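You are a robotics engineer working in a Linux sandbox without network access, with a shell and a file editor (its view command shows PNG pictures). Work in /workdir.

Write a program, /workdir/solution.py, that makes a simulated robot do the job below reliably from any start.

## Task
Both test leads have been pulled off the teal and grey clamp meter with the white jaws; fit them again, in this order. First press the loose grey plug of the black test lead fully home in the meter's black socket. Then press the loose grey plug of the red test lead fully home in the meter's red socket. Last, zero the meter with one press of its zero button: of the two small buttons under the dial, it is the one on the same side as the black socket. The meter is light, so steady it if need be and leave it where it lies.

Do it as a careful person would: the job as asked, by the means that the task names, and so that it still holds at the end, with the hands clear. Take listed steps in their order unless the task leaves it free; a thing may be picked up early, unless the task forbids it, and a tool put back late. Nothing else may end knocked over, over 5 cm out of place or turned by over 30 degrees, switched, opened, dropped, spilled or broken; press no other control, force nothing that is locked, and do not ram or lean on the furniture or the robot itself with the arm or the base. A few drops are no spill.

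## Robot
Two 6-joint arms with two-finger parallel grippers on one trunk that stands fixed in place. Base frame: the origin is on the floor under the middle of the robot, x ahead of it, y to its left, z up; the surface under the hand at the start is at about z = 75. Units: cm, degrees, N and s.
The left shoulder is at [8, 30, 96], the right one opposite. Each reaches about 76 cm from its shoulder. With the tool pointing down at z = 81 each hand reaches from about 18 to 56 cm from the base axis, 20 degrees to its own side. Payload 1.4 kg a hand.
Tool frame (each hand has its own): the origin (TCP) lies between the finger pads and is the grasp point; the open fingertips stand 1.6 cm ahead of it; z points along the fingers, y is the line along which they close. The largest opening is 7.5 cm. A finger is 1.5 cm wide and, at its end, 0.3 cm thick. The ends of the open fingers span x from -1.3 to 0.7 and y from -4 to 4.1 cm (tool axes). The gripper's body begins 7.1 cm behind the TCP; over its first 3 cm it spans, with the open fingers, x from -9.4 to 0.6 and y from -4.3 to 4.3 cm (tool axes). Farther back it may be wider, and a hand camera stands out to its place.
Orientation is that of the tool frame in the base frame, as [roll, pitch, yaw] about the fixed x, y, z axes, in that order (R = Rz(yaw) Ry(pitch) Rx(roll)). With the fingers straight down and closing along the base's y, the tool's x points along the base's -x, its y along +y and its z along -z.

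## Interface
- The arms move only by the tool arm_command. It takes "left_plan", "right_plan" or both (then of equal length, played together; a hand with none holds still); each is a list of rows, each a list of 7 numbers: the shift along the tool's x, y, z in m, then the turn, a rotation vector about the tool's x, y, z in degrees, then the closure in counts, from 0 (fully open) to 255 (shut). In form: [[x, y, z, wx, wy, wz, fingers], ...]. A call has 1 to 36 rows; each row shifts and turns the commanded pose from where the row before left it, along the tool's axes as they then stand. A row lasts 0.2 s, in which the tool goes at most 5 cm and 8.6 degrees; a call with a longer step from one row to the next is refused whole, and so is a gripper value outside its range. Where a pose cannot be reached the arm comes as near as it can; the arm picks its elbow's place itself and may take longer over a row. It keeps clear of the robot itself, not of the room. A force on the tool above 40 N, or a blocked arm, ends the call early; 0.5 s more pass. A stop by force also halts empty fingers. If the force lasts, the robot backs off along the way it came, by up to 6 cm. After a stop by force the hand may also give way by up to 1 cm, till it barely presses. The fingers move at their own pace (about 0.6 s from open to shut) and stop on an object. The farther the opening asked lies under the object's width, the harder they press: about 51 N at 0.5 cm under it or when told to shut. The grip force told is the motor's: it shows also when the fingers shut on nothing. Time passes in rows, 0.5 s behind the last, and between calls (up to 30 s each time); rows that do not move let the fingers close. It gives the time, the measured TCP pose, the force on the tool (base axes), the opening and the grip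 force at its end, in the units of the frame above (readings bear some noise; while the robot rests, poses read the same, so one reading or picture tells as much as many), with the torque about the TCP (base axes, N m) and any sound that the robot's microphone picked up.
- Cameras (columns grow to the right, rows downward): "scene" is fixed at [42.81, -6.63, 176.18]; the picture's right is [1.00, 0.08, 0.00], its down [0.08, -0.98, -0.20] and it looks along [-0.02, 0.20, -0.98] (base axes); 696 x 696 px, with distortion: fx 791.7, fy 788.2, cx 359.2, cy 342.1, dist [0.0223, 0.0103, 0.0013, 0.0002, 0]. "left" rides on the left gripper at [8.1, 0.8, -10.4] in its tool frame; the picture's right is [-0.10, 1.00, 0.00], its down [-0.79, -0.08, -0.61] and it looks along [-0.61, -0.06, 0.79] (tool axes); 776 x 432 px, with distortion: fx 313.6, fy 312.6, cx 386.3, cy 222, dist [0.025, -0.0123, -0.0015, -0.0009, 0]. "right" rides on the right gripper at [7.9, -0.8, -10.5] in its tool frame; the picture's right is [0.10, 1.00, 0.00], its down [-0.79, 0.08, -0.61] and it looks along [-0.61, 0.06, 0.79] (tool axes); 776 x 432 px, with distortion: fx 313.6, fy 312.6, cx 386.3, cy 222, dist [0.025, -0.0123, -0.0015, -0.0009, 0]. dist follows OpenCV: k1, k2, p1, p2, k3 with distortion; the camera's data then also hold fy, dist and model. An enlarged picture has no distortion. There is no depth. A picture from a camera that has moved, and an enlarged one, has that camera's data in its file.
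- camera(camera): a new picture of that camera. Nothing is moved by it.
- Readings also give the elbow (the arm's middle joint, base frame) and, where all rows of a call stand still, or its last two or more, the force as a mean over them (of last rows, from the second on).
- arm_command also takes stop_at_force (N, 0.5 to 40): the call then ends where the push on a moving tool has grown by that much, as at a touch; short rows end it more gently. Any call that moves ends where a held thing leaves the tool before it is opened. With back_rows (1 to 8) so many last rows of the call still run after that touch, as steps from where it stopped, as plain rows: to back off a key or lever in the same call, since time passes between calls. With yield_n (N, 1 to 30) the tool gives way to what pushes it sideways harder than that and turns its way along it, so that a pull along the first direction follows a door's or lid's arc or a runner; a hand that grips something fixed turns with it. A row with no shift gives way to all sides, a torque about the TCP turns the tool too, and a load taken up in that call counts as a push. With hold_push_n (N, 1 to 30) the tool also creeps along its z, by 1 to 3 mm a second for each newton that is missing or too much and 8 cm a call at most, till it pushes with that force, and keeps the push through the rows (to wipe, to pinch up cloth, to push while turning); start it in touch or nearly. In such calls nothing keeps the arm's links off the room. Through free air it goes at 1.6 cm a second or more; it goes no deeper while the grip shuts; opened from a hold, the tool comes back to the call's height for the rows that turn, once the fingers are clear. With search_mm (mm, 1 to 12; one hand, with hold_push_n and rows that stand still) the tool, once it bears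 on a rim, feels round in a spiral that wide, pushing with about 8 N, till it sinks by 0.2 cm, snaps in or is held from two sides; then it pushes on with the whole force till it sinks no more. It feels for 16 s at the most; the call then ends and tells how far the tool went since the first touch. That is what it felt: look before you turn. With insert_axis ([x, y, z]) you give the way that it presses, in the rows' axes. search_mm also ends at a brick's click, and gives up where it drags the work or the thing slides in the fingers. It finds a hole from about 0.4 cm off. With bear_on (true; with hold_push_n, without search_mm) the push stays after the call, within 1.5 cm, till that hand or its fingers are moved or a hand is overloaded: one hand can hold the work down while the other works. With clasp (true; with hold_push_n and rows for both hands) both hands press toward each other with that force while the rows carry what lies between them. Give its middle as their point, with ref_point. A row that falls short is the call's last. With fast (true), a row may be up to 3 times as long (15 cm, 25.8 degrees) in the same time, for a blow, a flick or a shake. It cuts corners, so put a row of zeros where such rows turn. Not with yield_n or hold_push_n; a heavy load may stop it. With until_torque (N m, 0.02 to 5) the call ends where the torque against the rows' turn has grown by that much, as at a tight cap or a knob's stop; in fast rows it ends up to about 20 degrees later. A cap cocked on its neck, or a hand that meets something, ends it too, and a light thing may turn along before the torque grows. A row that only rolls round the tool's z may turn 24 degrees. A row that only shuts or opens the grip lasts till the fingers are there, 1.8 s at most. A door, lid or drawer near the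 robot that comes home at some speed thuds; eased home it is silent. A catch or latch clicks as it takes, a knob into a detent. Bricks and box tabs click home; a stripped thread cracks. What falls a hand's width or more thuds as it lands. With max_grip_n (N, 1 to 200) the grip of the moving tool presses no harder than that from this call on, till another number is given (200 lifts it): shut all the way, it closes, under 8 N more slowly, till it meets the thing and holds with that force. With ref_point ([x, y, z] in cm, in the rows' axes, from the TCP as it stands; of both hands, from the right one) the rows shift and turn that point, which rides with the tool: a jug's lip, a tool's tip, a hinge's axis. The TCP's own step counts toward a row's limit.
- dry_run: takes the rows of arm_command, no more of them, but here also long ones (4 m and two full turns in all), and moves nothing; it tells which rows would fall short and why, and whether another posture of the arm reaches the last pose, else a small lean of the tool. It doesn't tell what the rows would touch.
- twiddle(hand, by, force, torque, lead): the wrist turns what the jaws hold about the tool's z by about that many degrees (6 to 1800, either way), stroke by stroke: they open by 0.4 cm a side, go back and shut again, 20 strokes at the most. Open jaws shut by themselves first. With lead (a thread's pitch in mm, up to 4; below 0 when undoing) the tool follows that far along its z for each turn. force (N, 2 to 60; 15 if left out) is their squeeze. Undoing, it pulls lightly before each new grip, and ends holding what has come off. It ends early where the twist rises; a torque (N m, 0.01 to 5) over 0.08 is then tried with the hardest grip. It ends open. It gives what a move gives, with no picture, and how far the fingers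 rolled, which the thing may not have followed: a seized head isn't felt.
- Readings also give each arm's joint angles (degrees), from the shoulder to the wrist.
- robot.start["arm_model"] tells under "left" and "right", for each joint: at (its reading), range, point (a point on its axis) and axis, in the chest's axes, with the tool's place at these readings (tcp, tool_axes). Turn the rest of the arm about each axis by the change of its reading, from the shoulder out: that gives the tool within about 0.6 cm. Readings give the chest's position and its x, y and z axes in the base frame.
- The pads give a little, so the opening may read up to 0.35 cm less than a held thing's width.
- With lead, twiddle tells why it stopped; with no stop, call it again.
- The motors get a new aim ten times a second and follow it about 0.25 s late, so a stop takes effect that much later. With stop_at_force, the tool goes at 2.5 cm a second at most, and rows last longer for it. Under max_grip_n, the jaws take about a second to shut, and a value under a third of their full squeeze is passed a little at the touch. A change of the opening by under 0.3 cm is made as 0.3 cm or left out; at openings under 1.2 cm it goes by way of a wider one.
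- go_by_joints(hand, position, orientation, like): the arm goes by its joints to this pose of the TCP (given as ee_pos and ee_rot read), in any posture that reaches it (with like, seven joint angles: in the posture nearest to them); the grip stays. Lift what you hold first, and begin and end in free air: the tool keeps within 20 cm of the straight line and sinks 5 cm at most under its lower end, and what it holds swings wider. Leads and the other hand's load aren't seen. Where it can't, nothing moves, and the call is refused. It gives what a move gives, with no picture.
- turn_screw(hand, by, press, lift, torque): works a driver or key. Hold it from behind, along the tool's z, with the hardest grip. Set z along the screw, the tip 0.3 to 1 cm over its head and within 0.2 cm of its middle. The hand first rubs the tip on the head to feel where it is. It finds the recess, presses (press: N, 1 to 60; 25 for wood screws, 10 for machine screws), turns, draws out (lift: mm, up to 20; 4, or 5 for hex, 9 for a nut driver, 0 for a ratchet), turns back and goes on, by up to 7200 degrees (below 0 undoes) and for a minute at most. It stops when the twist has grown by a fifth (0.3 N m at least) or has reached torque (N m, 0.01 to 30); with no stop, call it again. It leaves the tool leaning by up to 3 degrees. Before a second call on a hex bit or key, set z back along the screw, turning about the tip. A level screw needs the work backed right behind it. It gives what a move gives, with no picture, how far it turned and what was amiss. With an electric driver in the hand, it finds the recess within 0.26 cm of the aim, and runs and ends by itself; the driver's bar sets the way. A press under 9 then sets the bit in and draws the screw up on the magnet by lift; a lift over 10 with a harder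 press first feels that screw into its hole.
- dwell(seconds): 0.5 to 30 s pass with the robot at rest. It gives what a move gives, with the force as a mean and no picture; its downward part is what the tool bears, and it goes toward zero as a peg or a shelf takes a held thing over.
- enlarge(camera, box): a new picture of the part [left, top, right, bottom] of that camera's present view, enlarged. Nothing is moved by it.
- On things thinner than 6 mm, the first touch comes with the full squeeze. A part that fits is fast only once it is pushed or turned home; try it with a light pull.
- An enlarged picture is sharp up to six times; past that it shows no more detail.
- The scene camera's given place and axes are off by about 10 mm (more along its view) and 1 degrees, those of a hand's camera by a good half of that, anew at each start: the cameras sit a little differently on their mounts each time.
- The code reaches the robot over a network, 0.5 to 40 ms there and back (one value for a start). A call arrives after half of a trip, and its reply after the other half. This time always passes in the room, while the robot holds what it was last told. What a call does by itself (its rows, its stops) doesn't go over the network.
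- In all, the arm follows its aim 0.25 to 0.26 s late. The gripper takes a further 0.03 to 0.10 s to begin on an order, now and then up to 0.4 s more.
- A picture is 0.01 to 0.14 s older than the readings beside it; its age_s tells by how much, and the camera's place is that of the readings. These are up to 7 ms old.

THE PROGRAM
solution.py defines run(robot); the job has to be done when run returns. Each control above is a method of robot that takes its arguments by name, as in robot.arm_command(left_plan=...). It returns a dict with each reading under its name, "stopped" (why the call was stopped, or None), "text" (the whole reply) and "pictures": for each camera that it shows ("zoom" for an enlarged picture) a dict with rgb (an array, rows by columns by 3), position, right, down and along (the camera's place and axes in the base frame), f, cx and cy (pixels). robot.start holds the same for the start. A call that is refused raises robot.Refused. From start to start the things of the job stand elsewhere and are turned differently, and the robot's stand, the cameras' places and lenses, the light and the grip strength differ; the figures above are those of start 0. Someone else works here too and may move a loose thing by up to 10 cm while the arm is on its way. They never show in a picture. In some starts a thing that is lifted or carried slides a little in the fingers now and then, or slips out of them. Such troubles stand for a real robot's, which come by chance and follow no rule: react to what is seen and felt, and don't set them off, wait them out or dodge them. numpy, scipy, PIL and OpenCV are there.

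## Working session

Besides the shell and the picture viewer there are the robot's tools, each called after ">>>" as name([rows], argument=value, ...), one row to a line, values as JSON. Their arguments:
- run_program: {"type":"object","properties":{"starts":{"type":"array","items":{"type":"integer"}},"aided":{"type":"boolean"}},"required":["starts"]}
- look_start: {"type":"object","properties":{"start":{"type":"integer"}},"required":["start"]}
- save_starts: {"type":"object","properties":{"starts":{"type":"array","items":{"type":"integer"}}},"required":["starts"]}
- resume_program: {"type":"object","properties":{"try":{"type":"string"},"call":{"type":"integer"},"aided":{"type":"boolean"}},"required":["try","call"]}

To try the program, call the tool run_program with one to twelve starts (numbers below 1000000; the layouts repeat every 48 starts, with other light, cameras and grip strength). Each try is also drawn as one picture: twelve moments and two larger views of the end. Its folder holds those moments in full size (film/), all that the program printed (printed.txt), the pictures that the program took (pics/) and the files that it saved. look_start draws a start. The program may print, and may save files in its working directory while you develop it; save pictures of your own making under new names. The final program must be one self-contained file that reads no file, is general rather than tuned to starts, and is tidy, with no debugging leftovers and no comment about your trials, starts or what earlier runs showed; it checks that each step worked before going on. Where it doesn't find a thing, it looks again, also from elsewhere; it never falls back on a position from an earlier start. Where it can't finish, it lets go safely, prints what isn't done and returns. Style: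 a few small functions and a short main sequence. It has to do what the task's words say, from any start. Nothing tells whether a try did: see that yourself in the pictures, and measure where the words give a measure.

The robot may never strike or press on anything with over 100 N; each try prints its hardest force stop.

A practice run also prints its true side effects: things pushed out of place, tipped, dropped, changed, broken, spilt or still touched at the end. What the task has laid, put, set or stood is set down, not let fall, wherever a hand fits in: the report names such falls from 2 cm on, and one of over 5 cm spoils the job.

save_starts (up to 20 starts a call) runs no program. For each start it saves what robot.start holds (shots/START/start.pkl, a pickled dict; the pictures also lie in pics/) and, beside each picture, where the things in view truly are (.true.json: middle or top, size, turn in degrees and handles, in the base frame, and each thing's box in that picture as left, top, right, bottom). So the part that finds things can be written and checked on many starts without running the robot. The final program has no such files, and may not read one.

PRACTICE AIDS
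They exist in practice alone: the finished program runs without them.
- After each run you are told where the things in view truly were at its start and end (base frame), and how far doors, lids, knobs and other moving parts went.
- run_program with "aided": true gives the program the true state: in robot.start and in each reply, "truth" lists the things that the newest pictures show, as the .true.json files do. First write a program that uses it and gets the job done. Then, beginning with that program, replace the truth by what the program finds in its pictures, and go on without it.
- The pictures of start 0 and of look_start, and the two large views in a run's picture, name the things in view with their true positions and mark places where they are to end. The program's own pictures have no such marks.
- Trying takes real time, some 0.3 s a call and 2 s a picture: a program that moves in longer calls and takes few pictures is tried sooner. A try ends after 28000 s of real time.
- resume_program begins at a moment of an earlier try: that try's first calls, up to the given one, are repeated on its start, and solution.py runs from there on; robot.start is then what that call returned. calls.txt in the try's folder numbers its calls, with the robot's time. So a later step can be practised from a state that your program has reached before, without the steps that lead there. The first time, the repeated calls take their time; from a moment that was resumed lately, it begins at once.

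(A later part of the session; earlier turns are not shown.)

>>> run_program(starts=[4,1,13])

```text
start 4: the program ran to its end; ended at 130 s after 108 calls; force stops 0; side effects: none; picture: runs/012_start4/film.png
truly, at the start (base frame, cm): black meter plug middle [34.4, 10.6, 76.4], turned -157.0 degrees; clamp meter middle [57.5, 0.9, 76.5], turned -96.0 degrees; red meter plug middle [31.0, -2.1, 75.6], turned 41.0 degrees; meter zero button middle [51.2, 2.6, 78.1], slid to -0.0 (shut 0.0, open 0.1); needle post six middle [39.5, -35.5, 78.7], turned to 0.0 degrees (shut 0.0, open 25.0); needle post seven middle [38.1, -35.4, 78.7], turned to 0.0 degrees (shut 0.0, open 25.0); probe needle four middle [42.2, -35.4, 78.9], slid to 0.0 (shut 0.0, open 1.2); needle point three middle [44.6, -33.0, 78.8], turned to 0.2 degrees (shut 0.0, open -6.0); needle post five middle [40.9, -35.5, 78.7], turned to 0.0 degrees (shut 0.0, open 25.0); circuit board middle [43.6, -26.6, 78.6], turned 177.0 degrees; needle post four middle [42.4, -35.7, 78.7], turned to 0.0 degrees (shut 0.0, open 25.0); probe station middle [42.8, -30.5, 76.4], turned 176.0 degrees; board holder middle [43.6, -26.6, 77.9], turned 177.0 degrees; needle point two middle [45.9, -33.2, 78.8], turned to 0.2 degrees (shut 0.0, open -6.0); needle post three middle [43.9, -35.8, 78.7], turned to 0.0 degrees (shut 0.0, open 25.0); needle point one middle [46.9, -33.2, 78.8], turned to 0.2 degrees (shut 0.0, open -6.0)
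truly, at the end (base frame, cm): black meter plug middle [46.2, 2.6, 79.7], turned 167.0 degrees; clamp meter middle [57.4, 0.9, 76.5], turned -96.0 degrees; red meter plug middle [47.9, -1.0, 79.0], turned -45.0 degrees; meter zero button middle [51.1, 2.6, 78.1], slid to -0.0 (shut 0.0, open 0.1); meter hold button middle [50.8, 0.4, 78.1], slid to -0.0 (shut 0.0, open 0.1); meter dial middle [53.9, 1.2, 78.5], turned to 35.0 degrees (shut 0.0, open 105.0); debug adapter middle [51.6, -11.3, 76.4], turned -180.0 degrees; clamp jaw trigger middle [60.7, 3.7, 76.5], turned to -0.0 degrees (shut 0.0, open 18.0); ribbon cable middle [51.4, -13.7, 76.4], turned to -0.0 degrees (shut 0.0, open 80.0); ribbon cable middle [51.4, -15.4, 76.6], turned to 0.0 degrees (shut 0.0, open 80.0); probe needle seven middle [36.8, -39.1, 78.9], slid to 0.0 (shut 0.0, open 1.2); blue hook-up wire middle [46.3, -18.4, 78.1]; red hook-up wire middle [46.8, -18.6, 78.3]; cartridge fuse middle [59.5, 15.0, 75.3], turned -11.0 degrees; ribbon cable middle [52.2, -17.6, 77.0], turned to 0.1 degrees (shut 0.0, open 80.0); probe needle six middle [38.3, -39.5, 79.0], slid to 0.0 (shut 0.0, open 1.2)
truly, parts that move: meter zero button slides from 0 (shut) to 1 (open) mm: -0 at the start, -0 to -0 on the way, -0 at the end; needle post six turns from 0 (shut) to 25 (open) degrees: 0 at the start, 0 to 0 on the way, 0 at the end; needle post seven turns from 0 (shut) to 25 (open) degrees: 0 at the start, 0 to 0 on the way, 0 at the end; probe needle four slides from 0 (shut) to 12 (open) mm: 0 at the start, 0 to 0 on the way, 0 at the end; needle point three turns from 0 (shut) to -6 (open) degrees: 0.2 at the start, 0.2 to 0.2 on the way, 0.2 at the end; needle post five turns from 0 (shut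) to 25 (open) degrees: 0 at the start, 0 to 0 on the way, 0 at the end; needle post four turns from 0 (shut) to 25 (open) degrees: 0 at the start, 0 to 0 on the way, 0 at the end; needle point two turns from 0 (shut) to -6 (open) degrees: 0.2 at the start, 0.2 to 0.2 on the way, 0.2 at the end

start 1: the program ran to its end; ended at 130 s after 100 calls; force stops 0; side effects: meter red plug is still touched; picture: runs/012_start1/film.png
truly, at the start (base frame, cm): black meter plug middle [33.5, 15.9, 75.8], turned -154.0 degrees; clamp meter middle [49.9, 15.8, 76.5], turned 17.0 degrees; red meter plug middle [42.0, -6.5, 75.7], turned -112.0 degrees; meter zero button middle [50.7, 9.3, 78.1], slid to -0.0 (shut 0.0, open 0.1); probe needle four middle [42.2, -35.4, 78.9], slid to 0.0 (shut 0.0, open 1.2); needle post six middle [39.5, -35.5, 78.7], turned to 0.0 degrees (shut 0.0, open 25.0); needle point three middle [44.6, -33.0, 78.8], turned to 0.2 degrees (shut 0.0, open -6.0); needle post five middle [40.9, -35.5, 78.7], turned to 0.0 degrees (shut 0.0, open 25.0); needle post seven middle [38.1, -35.4, 78.7], turned to 0.0 degrees (shut 0.0, open 25.0); needle post four middle [42.4, -35.7, 78.7], turned to 0.0 degrees (shut 0.0, open 25.0); circuit board middle [43.6, -26.6, 78.6], turned 177.0 degrees; needle point two middle [45.9, -33.2, 78.8], turned to 0.2 degrees (shut 0.0, open -6.0); probe station middle [42.8, -30.5, 76.4], turned 176.0 degrees; board holder middle [43.6, -26.6, 77.9], turned 177.0 degrees; needle post three middle [43.9, -35.8, 78.7], turned to 0.0 degrees (shut 0.0, open 25.0); needle point one middle [46.9, -33.2, 78.8], turned to 0.2 degrees (shut 0.0, open -6.0)
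truly, at the end (base frame, cm): black meter plug middle [52.5, 4.7, 79.7], turned -108.0 degrees; clamp meter middle [50.1, 15.8, 76.5], turned 19.0 degrees; red meter plug middle [54.0, 8.1, 78.8], turned 143.0 degrees; meter zero button middle [51.2, 9.3, 78.1], slid to -0.0 (shut 0.0, open 0.1); meter hold button middle [53.3, 10.0, 78.1], slid to -0.0 (shut 0.0, open 0.1); meter dial middle [51.2, 12.5, 78.5], turned to 35.0 degrees (shut 0.0, open 105.0); cartridge fuse middle [59.5, 15.0, 75.3], turned -11.0 degrees; clamp jaw trigger middle [46.1, 17.6, 76.5], turned to -0.0 degrees (shut 0.0, open 18.0); cartridge fuse middle [59.5, 20.0, 75.3], turned -11.0 degrees; debug adapter middle [51.6, -11.3, 76.4], turned -180.0 degrees; battery tray middle [70.0, 17.5, 75.4], turned -180.0 degrees; probe needle seven middle [36.8, -39.1, 78.9], slid to 0.0 (shut 0.0, open 1.2); rechargeable battery middle [70.0, 18.5, 76.0], turned 90.0 degrees; probe needle six middle [38.3, -39.5, 79.0], slid to 0.0 (shut 0.0, open 1.2); probe needle five middle [39.2, -39.4, 78.9], slid to 0.0 (shut 0.0, open 1.2); rechargeable battery middle [70.0, 20.5, 76.0], turned 90.0 degrees
truly, parts that move: meter zero button slides from 0 (shut) to 1 (open) mm: -0 at the start, -0 to -0 on the way, -0 at the end; probe needle four slides from 0 (shut) to 12 (open) mm: 0 at the start, 0 to 0 on the way, 0 at the end; needle post six turns from 0 (shut) to 25 (open) degrees: 0 at the start, 0 to 0 on the way, 0 at the end; needle point three turns from 0 (shut) to -6 (open) degrees: 0.2 at the start, 0.2 to 0.2 on the way, 0.2 at the end; needle post five turns from 0 (shut) to 25 (open) degrees: 0 at the start, 0 to 0 on the way, 0 at the end; needle post seven turns from 0 (shut)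 to 25 (open) degrees: 0 at the start, 0 to 0 on the way, 0 at the end; needle post four turns from 0 (shut) to 25 (open) degrees: 0 at the start, 0 to 0 on the way, 0 at the end; needle point two turns from 0 (shut) to -6 (open) degrees: 0.2 at the start, 0.2 to 0.2 on the way, 0.2 at the end

start 13: the program ran to its end; ended at 137 s after 87 calls; force stops 0; side effects: none; picture: runs/012_start13/film.png
truly, at the start (base frame, cm): black meter plug middle [36.6, 13.2, 76.3], turned -11.0 degrees; clamp meter middle [52.1, 18.0, 76.7], turned -1.0 degrees; red meter plug middle [37.3, 2.3, 75.5], turned 37.0 degrees; meter zero button middle [50.9, 11.6, 78.5], slid to -0.0 (shut 0.0, open 0.1); needle post seven middle [43.1, -35.4, 78.7], turned to 0.0 degrees (shut 0.0, open 25.0); needle post six middle [44.5, -35.5, 78.7], turned to 0.0 degrees (shut 0.0, open 25.0); needle post five middle [45.9, -35.5, 78.7], turned to 0.0 degrees (shut 0.0, open 25.0); probe needle four middle [47.2, -35.4, 78.9], slid to 0.0 (shut 0.0, open 1.2); probe needle seven middle [41.8, -39.1, 78.9], slid to 0.0 (shut 0.0, open 1.2); needle post four middle [47.4, -35.7, 78.7], turned to 0.0 degrees (shut 0.0, open 25.0); probe needle six middle [43.3, -39.5, 79.0], slid to 0.0 (shut 0.0, open 1.2); circuit board middle [48.6, -26.6, 78.6], turned 177.0 degrees; probe station middle [47.8, -30.5, 76.4], turned 176.0 degrees; needle point three middle [49.6, -33.0, 78.8], turned to 0.2 degrees (shut 0.0, open -6.0); probe needle five middle [44.2, -39.4, 78.9], slid to 0.0 (shut 0.0, open 1.2); board holder middle [48.6, -26.6, 77.9], turned 177.0 degrees
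truly, at the end (base frame, cm): black meter plug middle [45.4, 7.0, 77.2], turned 7.0 degrees; clamp meter middle [52.9, 13.6, 76.7], turned -28.0 degrees; red meter plug middle [36.3, 1.0, 75.7], turned -23.0 degrees; meter zero button middle [48.9, 8.5, 78.5], slid to -0.0 (shut 0.0, open 0.1); meter hold button middle [50.9, 7.5, 78.5], slid to -0.0 (shut 0.0, open 0.1); meter dial middle [51.3, 10.6, 78.7], turned to 35.0 degrees (shut 0.0, open 105.0); clamp jaw trigger middle [51.5, 17.8, 76.7], turned to -0.0 degrees (shut 0.0, open 18.0); black meter lead middle [36.4, -5.2, 68.9]; probe needle seven middle [41.8, -39.1, 78.9], slid to 0.0 (shut 0.0, open 1.2); cartridge fuse middle [64.5, 15.0, 75.3], turned -11.0 degrees; probe needle six middle [43.3, -39.5, 79.0], slid to 0.0 (shut 0.0, open 1.2); probe needle five middle [44.2, -39.4, 78.9], slid to 0.0 (shut 0.0, open 1.2); debug adapter middle [56.6, -11.3, 76.4], turned -180.0 degrees; red test lead middle [40.2, -52.5, 75.9]; cartridge fuse middle [64.5, 20.0, 75.3], turned -11.0 degrees; needle post seven middle [43.1, -35.4, 78.7], turned to 0.0 degrees (shut 0.0, open 25.0)
truly, parts that move: meter zero button slides from 0 (shut) to 1 (open) mm: -0 at the start, -0 to 0.6 on the way, -0 at the end; needle post seven turns from 0 (shut) to 25 (open) degrees: 0 at the start, 0 to 0 on the way, 0 at the end; needle post six turns from 0 (shut) to 25 (open) degrees: 0 at the start, 0 to 0 on the way, 0 at the end; needle post five turns from 0 (shut) to 25 (open) degrees: 0 at the start, 0 to 0 on the way, 0 at the end; probe needle four slides from 0 (shut) to 12 (open) mm: 0 at the start, 0 to 0 on the way, 0 at the end; probe needle seven slides from 0 (shut) to 12 (open) mm: 0 at the start,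 0 to 0 on the way, 0 at the end; needle post four turns from 0 (shut) to 25 (open) degrees: 0 at the start, 0 to 0 on the way, 0 at the end; probe needle six slides from 0 (shut) to 12 (open) mm: 0 at the start, 0 to 0 on the way, 0 at the end
```

```bash
cd /workdir; grep -v '  text' runs/012_start1/log.txt | cut -c1-135 | sed -n '1,135p'; grep -h '  text' runs/012*/log.txt | cut -c12-200 | sort | uniq -c | sort -rn | head -5
```

```text
  1   1.9   move l 6 [33.08 20.1  90.77] h-29 t4 r0 lag [-0.08 -0.1   0.23] F [ 4.  -0.8  1.1] gap 2.55 lee18
  2   1.9  fit left finger [34.32 19.72 90.12] z[ 0.07 -0.04 -1.  ] h151 0.89 194 moved [ 1.24 -0.38 -0.65] 0
  2   1.9 MOUNT left [ 1.21 -0.28 -0.75]
  3   5.2   move l 11 [25.18 44.97 93.92] h35 t15 r0 lag [-0.18  0.03  0.08] F [ 1.   0.9 -1.1] gap 2.55 lee20
  4   6.9   move r 6 [ 33.08 -20.12  90.86] h29 t4 r-0 lag [-0.08  0.12  0.14] F [2.  0.9 0. ] gap 2.63 lee18
  5   6.9  fit right finger [ 32.49 -20.44  91.32] z[ 0.07  0.04 -1.  ] h-151 0.83 179 moved [-0.59 -0.32  0.46] 0
  6   9.1   move r 5 [ 29.91 -12.25  91.03] h49 t5 r-0 lag [ 0.09  0.25 -0.03] F [-2.1 -2.1 -0.2] gap 2.63 lee18
  7   9.1  fit right finger [ 29.47 -12.75  91.48] z[ 0.06  0.07 -1.  ] h-131 0.94 204 moved [-0.44 -0.5   0.45] 0
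  7   9.1 MOUNT right [-0.63 -0.01  0.51]
  8  12.9   move r 13 [ 25.08 -45.06  94.01] h-34 t15 r-0 lag [-0.08  0.06 -0.01] F [ 2.8 -1.   0.7] gap 2.63 lee20
 15  12.9  fit scene meter [51.43  6.55 76.74] z[ 0.04 -0.01  1.  ] h107 0.95 367 moved [ 0.25 -0.04 -1.36] 4
 15  12.9 SURVEY [50.9   6.35 78.1 ] z[ 0.04 -0.01  1.  ] h107 [] False
 22  12.9  fit scene black [32.65 18.08 74.74] z[ 0.35 -0.75  0.55] h-140 0.98 183 moved [ 0.6   0.15 -0.26] 23
 24  12.9 PLUG black [32.53 17.92 75.35] z[ 0.35 -0.75  0.55] h-140 anchor [-15.53  35.95] free inf ease 0 lacks -inf spots 61
 25  29.5   move l 24 [33.47 13.28 82.47] h-130 t2 r-23 lag [-0.04  0.03 -0.17] F [-3.4  3.4 -0.5] gap 3.25 lee11
 26  29.5  fit left black [33.92 18.56 76.27] z[ 0.38 -0.76  0.53] h-139 0.95 161 moved [1.39 0.64 0.93] 3
 26  29.5 GRASP left seat [33.92 18.56 76.27] z[ 0.38 -0.76  0.53] h-139 cost 14.1 flip 0 h-127 t-0 r-25 right 28
 26  29.5  settle [ 1.29  2.6  -2.41] 2.8
 27  34.6   move l 9 [35.01 15.73 80.24] h-127 t-1 r-24 lag [-0.27  0.13 -0.38] F [-0.7  0.1  1.7] gap 3.25 lee15
 28  34.6  fit left black [34.   18.51 76.12] z[ 0.38 -0.76  0.53] h-138 0.94 146 moved [ 0.08 -0.05 -0.16] 0
 28  34.6  nudge [-0.17  0.05 -0.38]
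 29  35.6   move l 2 [34.8  15.8  79.98] h-128 t-1 r-24 lag [-0.22  0.11 -0.5 ] F [-1.4  0.4  1.6] gap 3.25 lee15
 30  35.6  fit left black [34.   18.48 76.1 ] z[ 0.38 -0.76  0.53] h-138 0.93 145 moved [ 0.   -0.03 -0.02] 0
 30  35.6  nudge [-0.06  1.27 -2.02]
 31  38.1   move l 9 [34.63 17.11 77.82] h-127 t0 r-25 lag [-0.17  0.1  -0.35] F [-0.7 -0.1  1.9] gap 3.25 lee19
 32  39.5   move l 3 [34.25 17.42 77.93] h-128 t0 r-26 lag [ 0.21 -0.21 -0.46] F [-1.5  1.6  3.2] gap 0.99 lee19
 32  39.5 TAKEN 0.99
 33  40.4   move l 2 [33.74 16.89 79.44] h-128 t0 r-26 lag [ 0.04 -0.29  0.53] F [ 1.   0.6 -2.8] gap 0.99 lee16
 34  40.4  fit left black [33.26 18.05 77.27] z[ 0.08 -0.55  0.83] h-132 0.82 59 moved [-0.07 -0.04  0.03] 7
 34  40.4  fit left black [33.26 18.05 77.27] z[ 0.08 -0.55  0.83] h-132 0.83 59 moved [-0.07 -0.04  0.03] 7
 35  42.8   move l 4 [32.49 15.65 84.36] h-128 t0 r-26 lag [-0.09 -0.27  0.61] F [ 3.8 -2.7 -2.2] gap 0.98 lee8
 36  42.8  fit left black [32.03 16.83 82.24] z[ 0.09 -0.55  0.83] h-132 0.88 62 moved [0.03 0.01 0.05] 0
 37  45.5   move l 10 [50.04  6.44 85.02] h-98 t22 r-2 lag [ 0.23 -0.11 -0.25] F [-10.3   3.2  -1. ] gap 0.98 lee16
 38  45.5  fit left meter [52.51  7.01 77.96] z[ 0.03 -0.02  1.  ] h109 0.99 320 moved [ 1.61  0.66 -0.14] 3
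 39  45.5  fit left black [49.91  6.23 82.68] z[0.05 0.16 0.99] h-87 0.52 41 moved [0.04 0.05 0.11] 11
 39  45.5  fit left black [49.9   6.19 82.58] z[ 0.03 -0.02  1.  ] h-91 0.81 58 moved [0.03 0.02 0.  ] 0
 39  45.5 CARRY yaw 168 h-98 t22 r-2
 39  45.5  settle [ 1.68  0.46 -2.8 ] 8.9
 40  50.6   move l 8 [52.15  6.74 82.61] h-88 t22 r-1 lag [-0.19  0.03 -0.64] F [-2.6  1.2  1.8] gap 0.98 lee16
 41  50.6  fit left black [52.06  6.47 80.18] z[ 0.03 -0.01  1.  ] h-82 0.76 55 moved [-0.02 -0.01  0.01] 1
 41  50.6  fit left black [52.06  6.47 80.18] z[ 0.03 -0.01  1.  ] h-82 0.78 56 moved [-0.02 -0.    0.01] 1
 42  50.6  fit left meter [52.58  6.8  78.06] z[ 0.04 -0.02  1.  ] h109 0.90 337 moved [ 0.07 -0.2   0.1 ] 0
 42  50.6  nudge [-0.38 -0.02 -1.39]
 43  53.5   move l 4 [51.76  6.79 81.13] h-88 t22 r-2 lag [-0.18 -0.02 -0.58] F [-0.6 -0.4  0.6] gap 0.98 lee18
 44  53.5  fit left black [51.64  7.17 79.18] z[0.07 0.09 0.99] h-79 0.43 32 moved [-0.01  0.65  0.48] 7
 44  53.5  fit left black [51.64  6.65 78.84] z[0.01 0.19 0.98] h-76 0.51 40 moved [-0.    0.13  0.14] 13
 45  53.5  fit left meter [52.6   6.76 78.  ] z[ 0.04 -0.02  1.  ] h109 0.88 322 moved [ 0.02 -0.04 -0.05] 0
 45  53.5  nudge [ 0.01 -0.09 -0.96]
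 46  57.0   move l 5 [51.95  6.71 80.77] h-88 t23 r-2 lag [-0.36 -0.02 -1.19] F [-2.   0.1  3.7] gap 0.98 lee18
 47  57.0  fit left black [51.89  6.96 78.76] z[0.04 0.1  0.99] h-79 0.41 30 moved [0.05 0.53 0.42] 7
 47  57.0  fit left black [51.85  6.4  78.29] z[ 0.03 -0.    1.  ] h-82 0.57 41 moved [ 0.01 -0.03 -0.05] 0
 48  57.0  fit left meter [52.77  6.78 77.99] z[ 0.04 -0.02  1.  ] h110 0.89 321 moved [ 0.18  0.02 -0.01] 1
 49  60.0   move l 6 [51.92  6.79 80.64] h-88 t22 r-2 lag [-1.68  1.2  -3.11] F [-3.7  1.5  7.3] gap 0.98 lee18
 50  61.8   move l 6 [51.88  6.85 80.53] h-88 t22 r-2 lag [-3.05  2.16 -5.27] F [ 0.6 -0.5 13.8] gap 0.98 lee19
 51  63.3 HEARD snap
 51  63.3   move l 5 [51.84  6.89 80.35] h-88 t22 r-2 lag [-4.01  2.83 -6.53] F [-1.8 -0.3 16.7] gap 0.98 lee20
 52  65.6   move l 9 [51.96  6.71 80.74] h-88 t22 r-2 lag [-0.01  0.    0.03] F [-1.5  0.5 -2.1] gap 0.98 lee17
 52  65.6 PRESS True
 52  65.6 INSERT True
 53  66.9   move l 3 [52.    6.73 80.73] h-88 t22 r-2 lag [-0.05 -0.02  0.04] F [ 2.1 -1.6  0.2] gap 1.78 lee17
 54  68.5   move l 5 [52.    6.77 84.85] h-88 t22 r-2 lag [ 0.12 -0.15  0.92] F [ 9.3 -4.3 -1.4] gap 1.78 lee11
 55  72.6   move l 18 [25.21 44.89 94.  ] h34 t15 r-0 lag [-0.21  0.11  0.  ] F [2.6 1.4 1.8] gap 1.78 lee20
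 56  72.6  fit scene meter [51.69  6.65 76.35] z[ 0.03 -0.01  1.  ] h107 0.86 374 moved [-1.09 -0.12 -1.64] 3
 56  72.6 SURVEY [51.   6.4 78.1] z[ 0.03 -0.01  1.  ] h107 ['black'] False
 63  72.6  fit scene red [41.63 -4.94 74.82] z[-0.03 -0.08  1.  ] h-141 0.91 172 moved [ 0.23 -0.47 -0.18] 19
 65  72.6 PLUG red [41.57 -4.94 75.03] z[-0.03 -0.08  1.  ] h-141 anchor [-8.05 52.71] free inf ease -14 lacks -inf spots 83
 66  88.5   move l 18 [41.1  -5.85 83.39] h39 t28 r2 lag [-0.04  0.03 -0.43] F [-3.4  5.  -0.1] gap 2.58 lee6
 67  88.5  fit left red [43.61 -5.13 75.46] z[-0.03 -0.06  1.  ] h-139 0.91 129 moved [ 2.05 -0.18  0.43] 2
 67  88.5 GRASP left seat [43.61 -5.13 75.46] z[-0.03 -0.06  1.  ] h-139 cost 11.0 flip 1 h41 t24 r2 right 0
 67  88.5  settle [ 2.1   0.18 -3.68] 5.4
 68  93.7   move l 8 [43.4  -5.66 79.95] h42 t25 r1 lag [-0.13  0.16 -0.66] F [-0.1 -0.4  0.6] gap 2.58 lee8
 69  93.7  fit left red [43.62 -5.18 75.45] z[-0.04 -0.07  1.  ] h-138 0.91 125 moved [ 0.01 -0.05 -0.01] 1
 69  93.7  nudge [-0.07  0.18 -2.55]
 70  96.5   move l 10 [43.36 -5.3  77.35] h42 t25 r1 lag [-0.24  0.06 -0.64] F [-2.7  2.2  2. ] gap 2.58 lee11
 71  97.8   move l 3 [43.35 -5.34 77.27] h42 t25 r1 lag [-0.23  0.1  -0.56] F [-2.7  3.2  1.2] gap 0.97 lee11
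 71  97.8 TAKEN 0.97
 72  98.8   move l 2 [42.44 -5.44 78.44] h41 t24 r3 lag [-0.06 -0.46  0.77] F [-3.  5. -1.] gap 0.97 lee9
 73  98.8  fit left red [42.5  -5.25 76.6 ] z[-0.01 -0.1   1.  ] h-136 0.76 64 moved [-0.19 -0.15  0.11] 3
 73  98.8  fit left red [42.5  -5.25 76.6 ] z[-0.01 -0.1   1.  ] h-136 0.77 65 moved [-0.19 -0.15  0.11] 3
 74 100.8   move l 4 [41.21 -6.91 84.08] h41 t25 r2 lag [-0.32 -0.32  0.13] F [ 3.4 -4.   0.4] gap 0.97 lee-5
 75 100.8  fit left red [41.28 -6.78 82.26] z[-0.03 -0.08  1.  ] h-136 0.91 77 moved [-0.   -0.04  0.02] 1
 76 106.3   move l 24 [51.47  6.53 83.17] h-81 t19 r-4 lag [0.88 0.2  0.92] F [-5.9  1.9 -3.2] gap 0.95 lee12
 77 106.3  fit left meter [53.17  7.12 78.16] z[ 0.03 -0.01  1.  ] h111 0.79 272 moved [2.17 0.72 0.06] 4
 78 106.3  fit left red [51.45  6.72 81.39] z[ 0.08 -0.02  1.  ] h102 0.78 65 moved [0.14 0.17 0.04] 1
 78 106.3  fit left red [51.45  6.72 81.39] z[ 0.08 -0.02  1.  ] h102 0.79 66 moved [0.14 0.17 0.04] 1
 78 106.3 CARRY yaw 6 h-81 t19 r-4
 78 106.3  settle [ 2.91  0.78 -1.46] 15.3
 79 111.5   move l 9 [55.45  7.33 83.6 ] h-66 t21 r1 lag [-0.16  0.18 -0.85] F [-1.3 -0.5  1.5] gap 0.96 lee12
 80 111.5  fit left red [55.48  7.35 81.8 ] z[-0.05  0.03  1.  ] h117 0.77 68 moved [-0.09 -0.15 -0.02] 2
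 80 111.5  fit left red [55.47  7.36 81.8 ] z[-0.05  0.03  1.  ] h117 0.77 68 moved [-0.1  -0.14 -0.02] 2
 81 111.5  fit left meter [53.07  6.7  78.06] z[ 0.03 -0.01  1.  ] h111 0.80 251 moved [-0.1  -0.42 -0.11] 0
 81 111.5  settle [-1.2  -0.24 -1.97] 5.0
 82 115.4   move l 7 [54.38  7.23 81.3 ] h-66 t17 r-2 lag [-0.19 -0.01 -0.52] F [ 1.3 -0.8  1.9] gap 0.96 lee7
 83 115.4  fit left red [54.24  7.34 79.43] z[ 0.06 -0.04  1.  ] h117 0.85 74 moved [-0.02  0.   -0.08] 2
 84 115.4  fit left meter [53.11  6.71 78.14] z[ 0.03 -0.01  1.  ] h111 0.85 261 moved [0.04 0.02 0.08] 0
 84 115.4  settle [ 0.05 -0.2   0.48] 2.2
 85 118.0   move l 8 [54.3   7.06 81.48] h-65 t19 r-2 lag [-0.1   0.   -0.22] F [ 2.8 -1.6  1.3] gap 0.96 lee11
 86 118.0  fit left red [54.19  7.15 79.63] z[ 0.04 -0.02  1.  ] h117 0.82 72 moved [0.   0.03 0.02] 0
 86 118.0  fit left red [54.19  7.15 79.63] z[ 0.04 -0.02  1.  ] h117 0.83 73 moved [0.   0.03 0.02] 0
 87 118.0  fit left meter [53.12  6.71 78.13] z[ 0.03 -0.01  1.  ] h111 0.87 273 moved [ 0.01 -0.   -0.01] 0
 87 118.0  nudge [ 0.07 -0.01 -0.83]
 88 120.5   move l 3 [54.42  7.02 81.05] h-65 t19 r-1 lag [-0.15  0.04 -0.63] F [-0.5 -1.1  1.7] gap 0.97 lee12
 89 120.5  fit left red [54.34  7.11 79.22] z[ 0.03 -0.02  1.  ] h117 0.84 70 moved [ 0.02 -0.    0.02] 0
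 89 120.5  fit left red [54.34  7.11 79.22] z[ 0.03 -0.02  1.  ] h117 0.84 71 moved [ 0.02 -0.    0.02] 0
 90 120.5  fit left meter [53.12  6.7  78.1 ] z[ 0.03 -0.01  1.  ] h111 0.86 267 moved [-0.   -0.01 -0.02] 0
 90 120.5  nudge [-0.07  0.03 -0.45]
 91 122.5   move l 2 [54.35  7.08 80.4 ] h-65 t19 r-1 lag [-0.15  0.01 -0.44] F [-0.4 -0.9  0.5] gap 0.97 lee12
 92 122.5  fit left red [54.22  7.26 78.55] z[ 0.04 -0.02  1.  ] h117 0.80 68 moved [-0.04  0.09 -0.02] 0
 92 122.5  fit left red [54.23  7.26 78.55] z[ 0.04 -0.02  1.  ] h117 0.80 68 moved [-0.04  0.09 -0.02] 0
 93 122.5  fit left meter [53.2   6.56 78.08] z[ 0.03 -0.01  1.  ] h111 0.87 257 moved [ 0.08 -0.14 -0.03] 0
 93 122.5  nudge [ 0.12 -0.27  0.2 ]
 94 124.7   move l 2 [54.54  7.06 80.52] h-65 t22 r-4 lag [-0.16 -0.13 -0.39] F [ 3.2 -2.2  0.6] gap 0.97 lee12
 95 124.7  fit left red [54.35  7.05 78.7 ] z[0.06 0.05 1.  ] h117 0.80 67 moved [-0.03 -0.06  0.04] 0
 95 124.7  fit left red [54.35  7.05 78.7 ] z[0.06 0.05 1.  ] h117 0.80 67 moved [-0.03 -0.06  0.04] 0
 96 124.7  fit left meter [53.15  6.49 78.12] z[ 0.03 -0.01  1.  ] h111 0.87 251 moved [-0.05 -0.07  0.05] 0
 96 124.7  nudge [-0.09 -0.14 -0.91]
 97 127.3   move l 5 [54.62  6.9  80.04] h-65 t23 r-5 lag [-0.32 -0.09 -0.83] F [-2.   1.   2.8] gap 0.97 lee13
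 98 127.3  fit left red [54.45  6.88 78.22] z[0.06 0.06 1.  ] h117 0.82 70 moved [ 0.02  0.01 -0.01] 0
 98 127.3  fit left red [54.45  6.88 78.22] z[0.06 0.06 1.  ] h117 0.82 70 moved [ 0.02  0.01 -0.01] 0
 99 127.3  fit left meter [53.15  6.46 78.07] z[ 0.04 -0.01  1.  ] h111 0.85 242 moved [ 0.01 -0.03 -0.05] 0
100 130.3   move l 7 [54.6   7.02 79.91] h-65 t22 r-5 lag [-1.96  1.22 -3.42] F [-5.6  1.7  6.9] gap 0.97 lee13
100 130.3 LATE
     13  text left joints allow a turn about the tool's z of: [160.0, -80.0]
     11  text left joints allow a turn about the tool's z of: [70.0, -170.0]
      9  text right joints allow a turn about the tool's z of: [130.0, -110.0]
      8  text right joints allow a turn about the tool's z of: [70.0, -160.0]
      7  text left joints allow a turn about the tool's z of: [20.0, -220.0]
```

```bash
cd /workdir; grep -v '  text' runs/012_start13/log.txt | cut -c1-150 | sed -n '11,200p' | grep -v -E ' (nudge|settle) ' | head -60
```

```text
 20  10.2  fit scene black [34.35  9.47 76.56] z[0.13 0.01 0.99] h13 0.96 174 moved [-0.43 -1.22  1.56] 21
 22  10.2 PLUG black [34.47 10.04 75.05] z[0.13 0.01 0.99] h13 anchor [2.96 3.22] free 11 ease 112 lacks 5 spots 62
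 23  33.2   move r 19 [34.9   9.82 83.95] h13 t22 r1 lag [ 0.21  0.24 -0.41] F [-3.4 -5.9  0. ] gap 2.56 lee29
 24  33.2  fit right black [34.47 14.64 75.9 ] z[ 0.13 -0.06  0.99] h15 0.97 164 moved [-0.01  4.59  0.86] 4
 24  33.2 GRASP right seat [34.47 14.64 75.9 ] z[ 0.13 -0.06  0.99] h15 cost 5.3 flip 0 h14 t24 r5 right 0
 25  37.3   move r 10 [35.12 14.7  81.12] h14 t24 r6 lag [-0.29 -0.22 -0.82] F [ 0.3 -0.2  1.6] gap 2.56 lee26
 26  37.3  fit right black [34.3  14.5  75.86] z[ 0.12 -0.06  0.99] h14 1.00 160 moved [-0.17 -0.14 -0.04] 1
 27  39.6   move r 8 [34.29 14.   80.28] h14 t24 r5 lag [-0.2  -0.16 -0.41] F [ 0.8 -0.7  1.5] gap 2.56 lee28
 28  39.6  fit right black [34.24 14.47 75.88] z[ 0.12 -0.06  0.99] h14 0.98 149 moved [-0.06 -0.03  0.02] 0
 29  41.9   move r 8 [34.13 13.81 80.26] h14 t24 r5 lag [-0.    0.07  0.02] F [-0.2 -0.7  0.7] gap 2.56 lee28
 30  41.9  fit right black [34.27 14.46 75.91] z[ 0.12 -0.06  0.99] h14 0.96 146 moved [ 0.04 -0.02  0.03] 0
 31  44.2   move r 8 [34.42 14.08 80.81] h14 t24 r5 lag [-0.06  0.01 -0.07] F [0.8 0.9 0.1] gap 2.56 lee28
 32  44.2  fit right black [34.32 14.43 75.94] z[ 0.12 -0.06  0.99] h14 0.99 155 moved [ 0.04 -0.03  0.03] 0
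 33  46.6   move r 9 [34.27 14.32 79.15] h14 t25 r6 lag [-0.23 -0.21 -0.77] F [-0.2 -0.4  1.7] gap 2.56 lee30
 34  48.0   move r 3 [34.29 14.28 79.15] h14 t25 r6 lag [-0.25 -0.17 -0.77] F [-0.1 -0.9  1.9] gap 0.97 lee30
 34  48.0 TAKEN 0.97
 35  48.9   move r 2 [34.9  14.41 81.04] h13 t24 r5 lag [ 0.11 -0.05 -0.16] F [ 0.7 -0.4 -1. ] gap 0.97 lee26
 36  48.9  fit right black [34.32 14.42 79.42] z[ 0.11 -0.2   0.97] h12 0.26 16 moved [-0.79 -0.29  0.91] 8
 36  48.9  fit right black [34.82 14.67 77.8 ] z[ 0.11 -0.06  0.99] h11 0.92 88 moved [-0.28 -0.04 -0.71] 3
 36  48.9 BEGIN draw_lead
 37  56.3   move r 6 [34.65 14.4  79.18] h14 t44 r0 lag [0.14 0.01 0.42] F [ 2.2  7.4 -2.2] gap 0.97 lee38
 38  60.5   move l 18 [51.92  9.83 84.91] h-91 t11 r1 lag [-0.18 -0.22 -0.42] F [-10.2   5.   -0.5] gap 7.46 lee12
 39  60.5  fit left meter [52.04  7.35 78.84] z[-0.02  0.05  1.  ] h88 0.98 384 moved [0.41 1.95 0.74] 1
 40  64.1   move l 8 [51.89 11.16 81.25] h-92 t10 r1 lag [ 0.02  0.01 -0.24] F [ 3.  -1.8  0.7] gap 7.46 lee18
 41  64.1  fit left meter [52.03  7.67 78.88] z[-0.01  0.05  1.  ] h88 0.89 305 moved [-0.02  0.33  0.04] 0
 42  65.5   move l 3 [52.17 11.74 81.31] h-92 t11 r0 lag [-0.03 -0.03 -0.3 ] F [-7.2  2.   0.8] gap 7.46 lee18
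 43  65.5  fit left meter [52.02  7.7  78.84] z[-0.01  0.05  1.  ] h88 0.89 305 moved [-0.01  0.02 -0.05] 0
 44  68.7   move l 12 [52.25 11.59 78.55] h-92 t11 r1 lag [-0.22  0.02 -0.65] F [-0.2  0.1  2. ] gap 7.46 lee20
 45  70.0   move l 3 [52.04 11.59 78.23] h-92 t11 r0 lag [-0.01  0.02 -0.33] F [-6.6  2.8  0.7] gap 5.98 lee20
 46  71.3   move r 15 [34.05 14.17 79.35] h13 t45 r-1 lag [-8.51  2.57  4.16] F [ 4.4  3.6 -3. ] gap 0.97 lee37
 47  72.3   move r 2 [34.7  14.16 79.32] h13 t45 r-0 lag [-7.37  2.13  3.43] F [0.3 0.4 0.1] gap 0.97 lee37
 48  74.0   move l 3 [52.04 11.54 78.28] h-92 t11 r0 lag [-0.01  0.07 -0.38] F [-0.1  0.2  0.2] gap 7.48 lee20
 49  75.8   move l 6 [51.63 11.83 81.76] h-92 t10 r-1 lag [0.33 0.02 1.14] F [ 4.7 -2.4 -0.6] gap 7.48 lee18
 50  79.9   move l 18 [25.21 44.87 94.01] h34 t15 r-0 lag [-0.21  0.13 -0.01] F [1.8 1.4 2.4] gap 7.48 lee20
 50  79.9 DONE draw_lead
 51  79.9  fit right black [35.82 14.35 76.25] z[-0.25 -0.05  0.97] h11 0.90 82 moved [ 0.03 -0.01 -0.02] 1
 52  82.5 HEARD click
 52  82.5   move r 13 [51.   10.61 83.88] h54 t30 r-2 lag [-0.51 -5.13  1.69] F [-4.8 -1.3  3.8] gap 0.97 lee11
 53  82.5  fit right meter [58.23  7.45 79.77] z[-0.26  0.14  0.95] h80 0.17 70 moved [6.6  2.05 1.67] 18
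 54  86.9   move r 4 [50.52  9.04 81.94] h53 t26 r-2 lag [0.48 1.57 7.94] F [-0.4  1.8 -0.7] gap 0.97 lee-6
 59  86.9  fit right meter [54.32  9.1  79.62] z[ 0.01 -0.03  1.  ] h95 0.74 150 moved [-1.96 -1.55  1.52] 5
 60  86.9  fit right black [50.55  8.88 78.74] z[0.01 0.07 1.  ] h50 0.82 79 moved [-0.14 -0.12  0.08] 1
 60  86.9  fit right black [50.55  8.88 78.74] z[0.01 0.07 1.  ] h50 0.82 79 moved [-0.14 -0.12  0.08] 1
 60  86.9 PRINT Starting this step again: the socket is out of reach with this grasp.
 60  86.9 BEGIN lay_down
 61  92.7   move r 2 [50.02  8.4  81.88] h53 t24 r-2 lag [ 0.98  2.21 10.06] F [-1.3  2.5 -2.6] gap 0.97 lee-6
 62  94.6   move r 7 [46.34  7.18 80.09] h50 t35 r-3 lag [-4.34 -1.18  3.63] F [7.2 4.7 4.7] gap 0.97 lee31
 63  97.0   move r 9 [42.94  5.78 80.32] h52 t26 r-1 lag [-0.94  0.22 -0.6 ] F [3.5 1.5 7.1] gap 0.97 lee33
 64  98.1   move r 3 [42.87  5.79 80.1 ] h52 t26 r-1 lag [-0.87  0.21 -0.98] F [6.9 4.6 9.2] gap 0.97 lee34
 64  98.1 DONE lay_down
 65  99.5   move r 3 [39.15  2.93 77.  ] h53 t15 r1 lag [2.85 3.07 2.12] F [ 0.6 -0.6  4. ] gap 1.76 lee34
 66 101.0   move r 5 [38.21  2.17 79.85] h53 t10 r2 lag [3.79 3.83 4.27] F [ 0.6 -0.5 -1.9] gap 1.78 lee31
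 67 105.1   move r 18 [ 24.41 -45.77 101.65] h-34 t11 r-14 lag [ 0.59  0.77 -7.65] F [ 3.7 -1.4  1.3] gap 1.78 lee20
 68 106.5   move r 4 [ 24.63 -45.05  94.19] h-36 t15 r-0 lag [ 0.37  0.05 -0.19] F [ 3.6 -0.4  2.9] gap 1.78 lee20
 69 106.5  fit scene meter [55.53 11.26 74.75] z[ 0.23 -0.06  0.97] h89 0.08 36 moved [ 1.22  2.17 -4.86] 14
 76 106.5  fit scene meter [47.43  1.52 80.11] z[0.03 0.05 1.  ] h61 0.90 384 moved [-0.59 -0.78  2.01] 3
 76 106.5 SURVEY [47.87  2.15 78.1 ] z[0.03 0.05 1.  ] h61 [] False
 83 106.5  fit scene black [ 50.15 -18.87  70.37] z[ 0.   -0.14  0.99] h-178 0.32 52 moved [ 1.06  0.8  -4.63] 8
 84 106.5  fit scene black [44.21  2.69 78.03] z[-0.53 -0.02  0.85] h34 0.74 130 moved [ 0.95 -1.5   3.03] 49
 86 106.5 PLUG black [44.74  3.6  75.19] z[-0.53 -0.02  0.85] h34 anchor [9.44 3.13] free inf ease 41 lacks -inf spots 82
```

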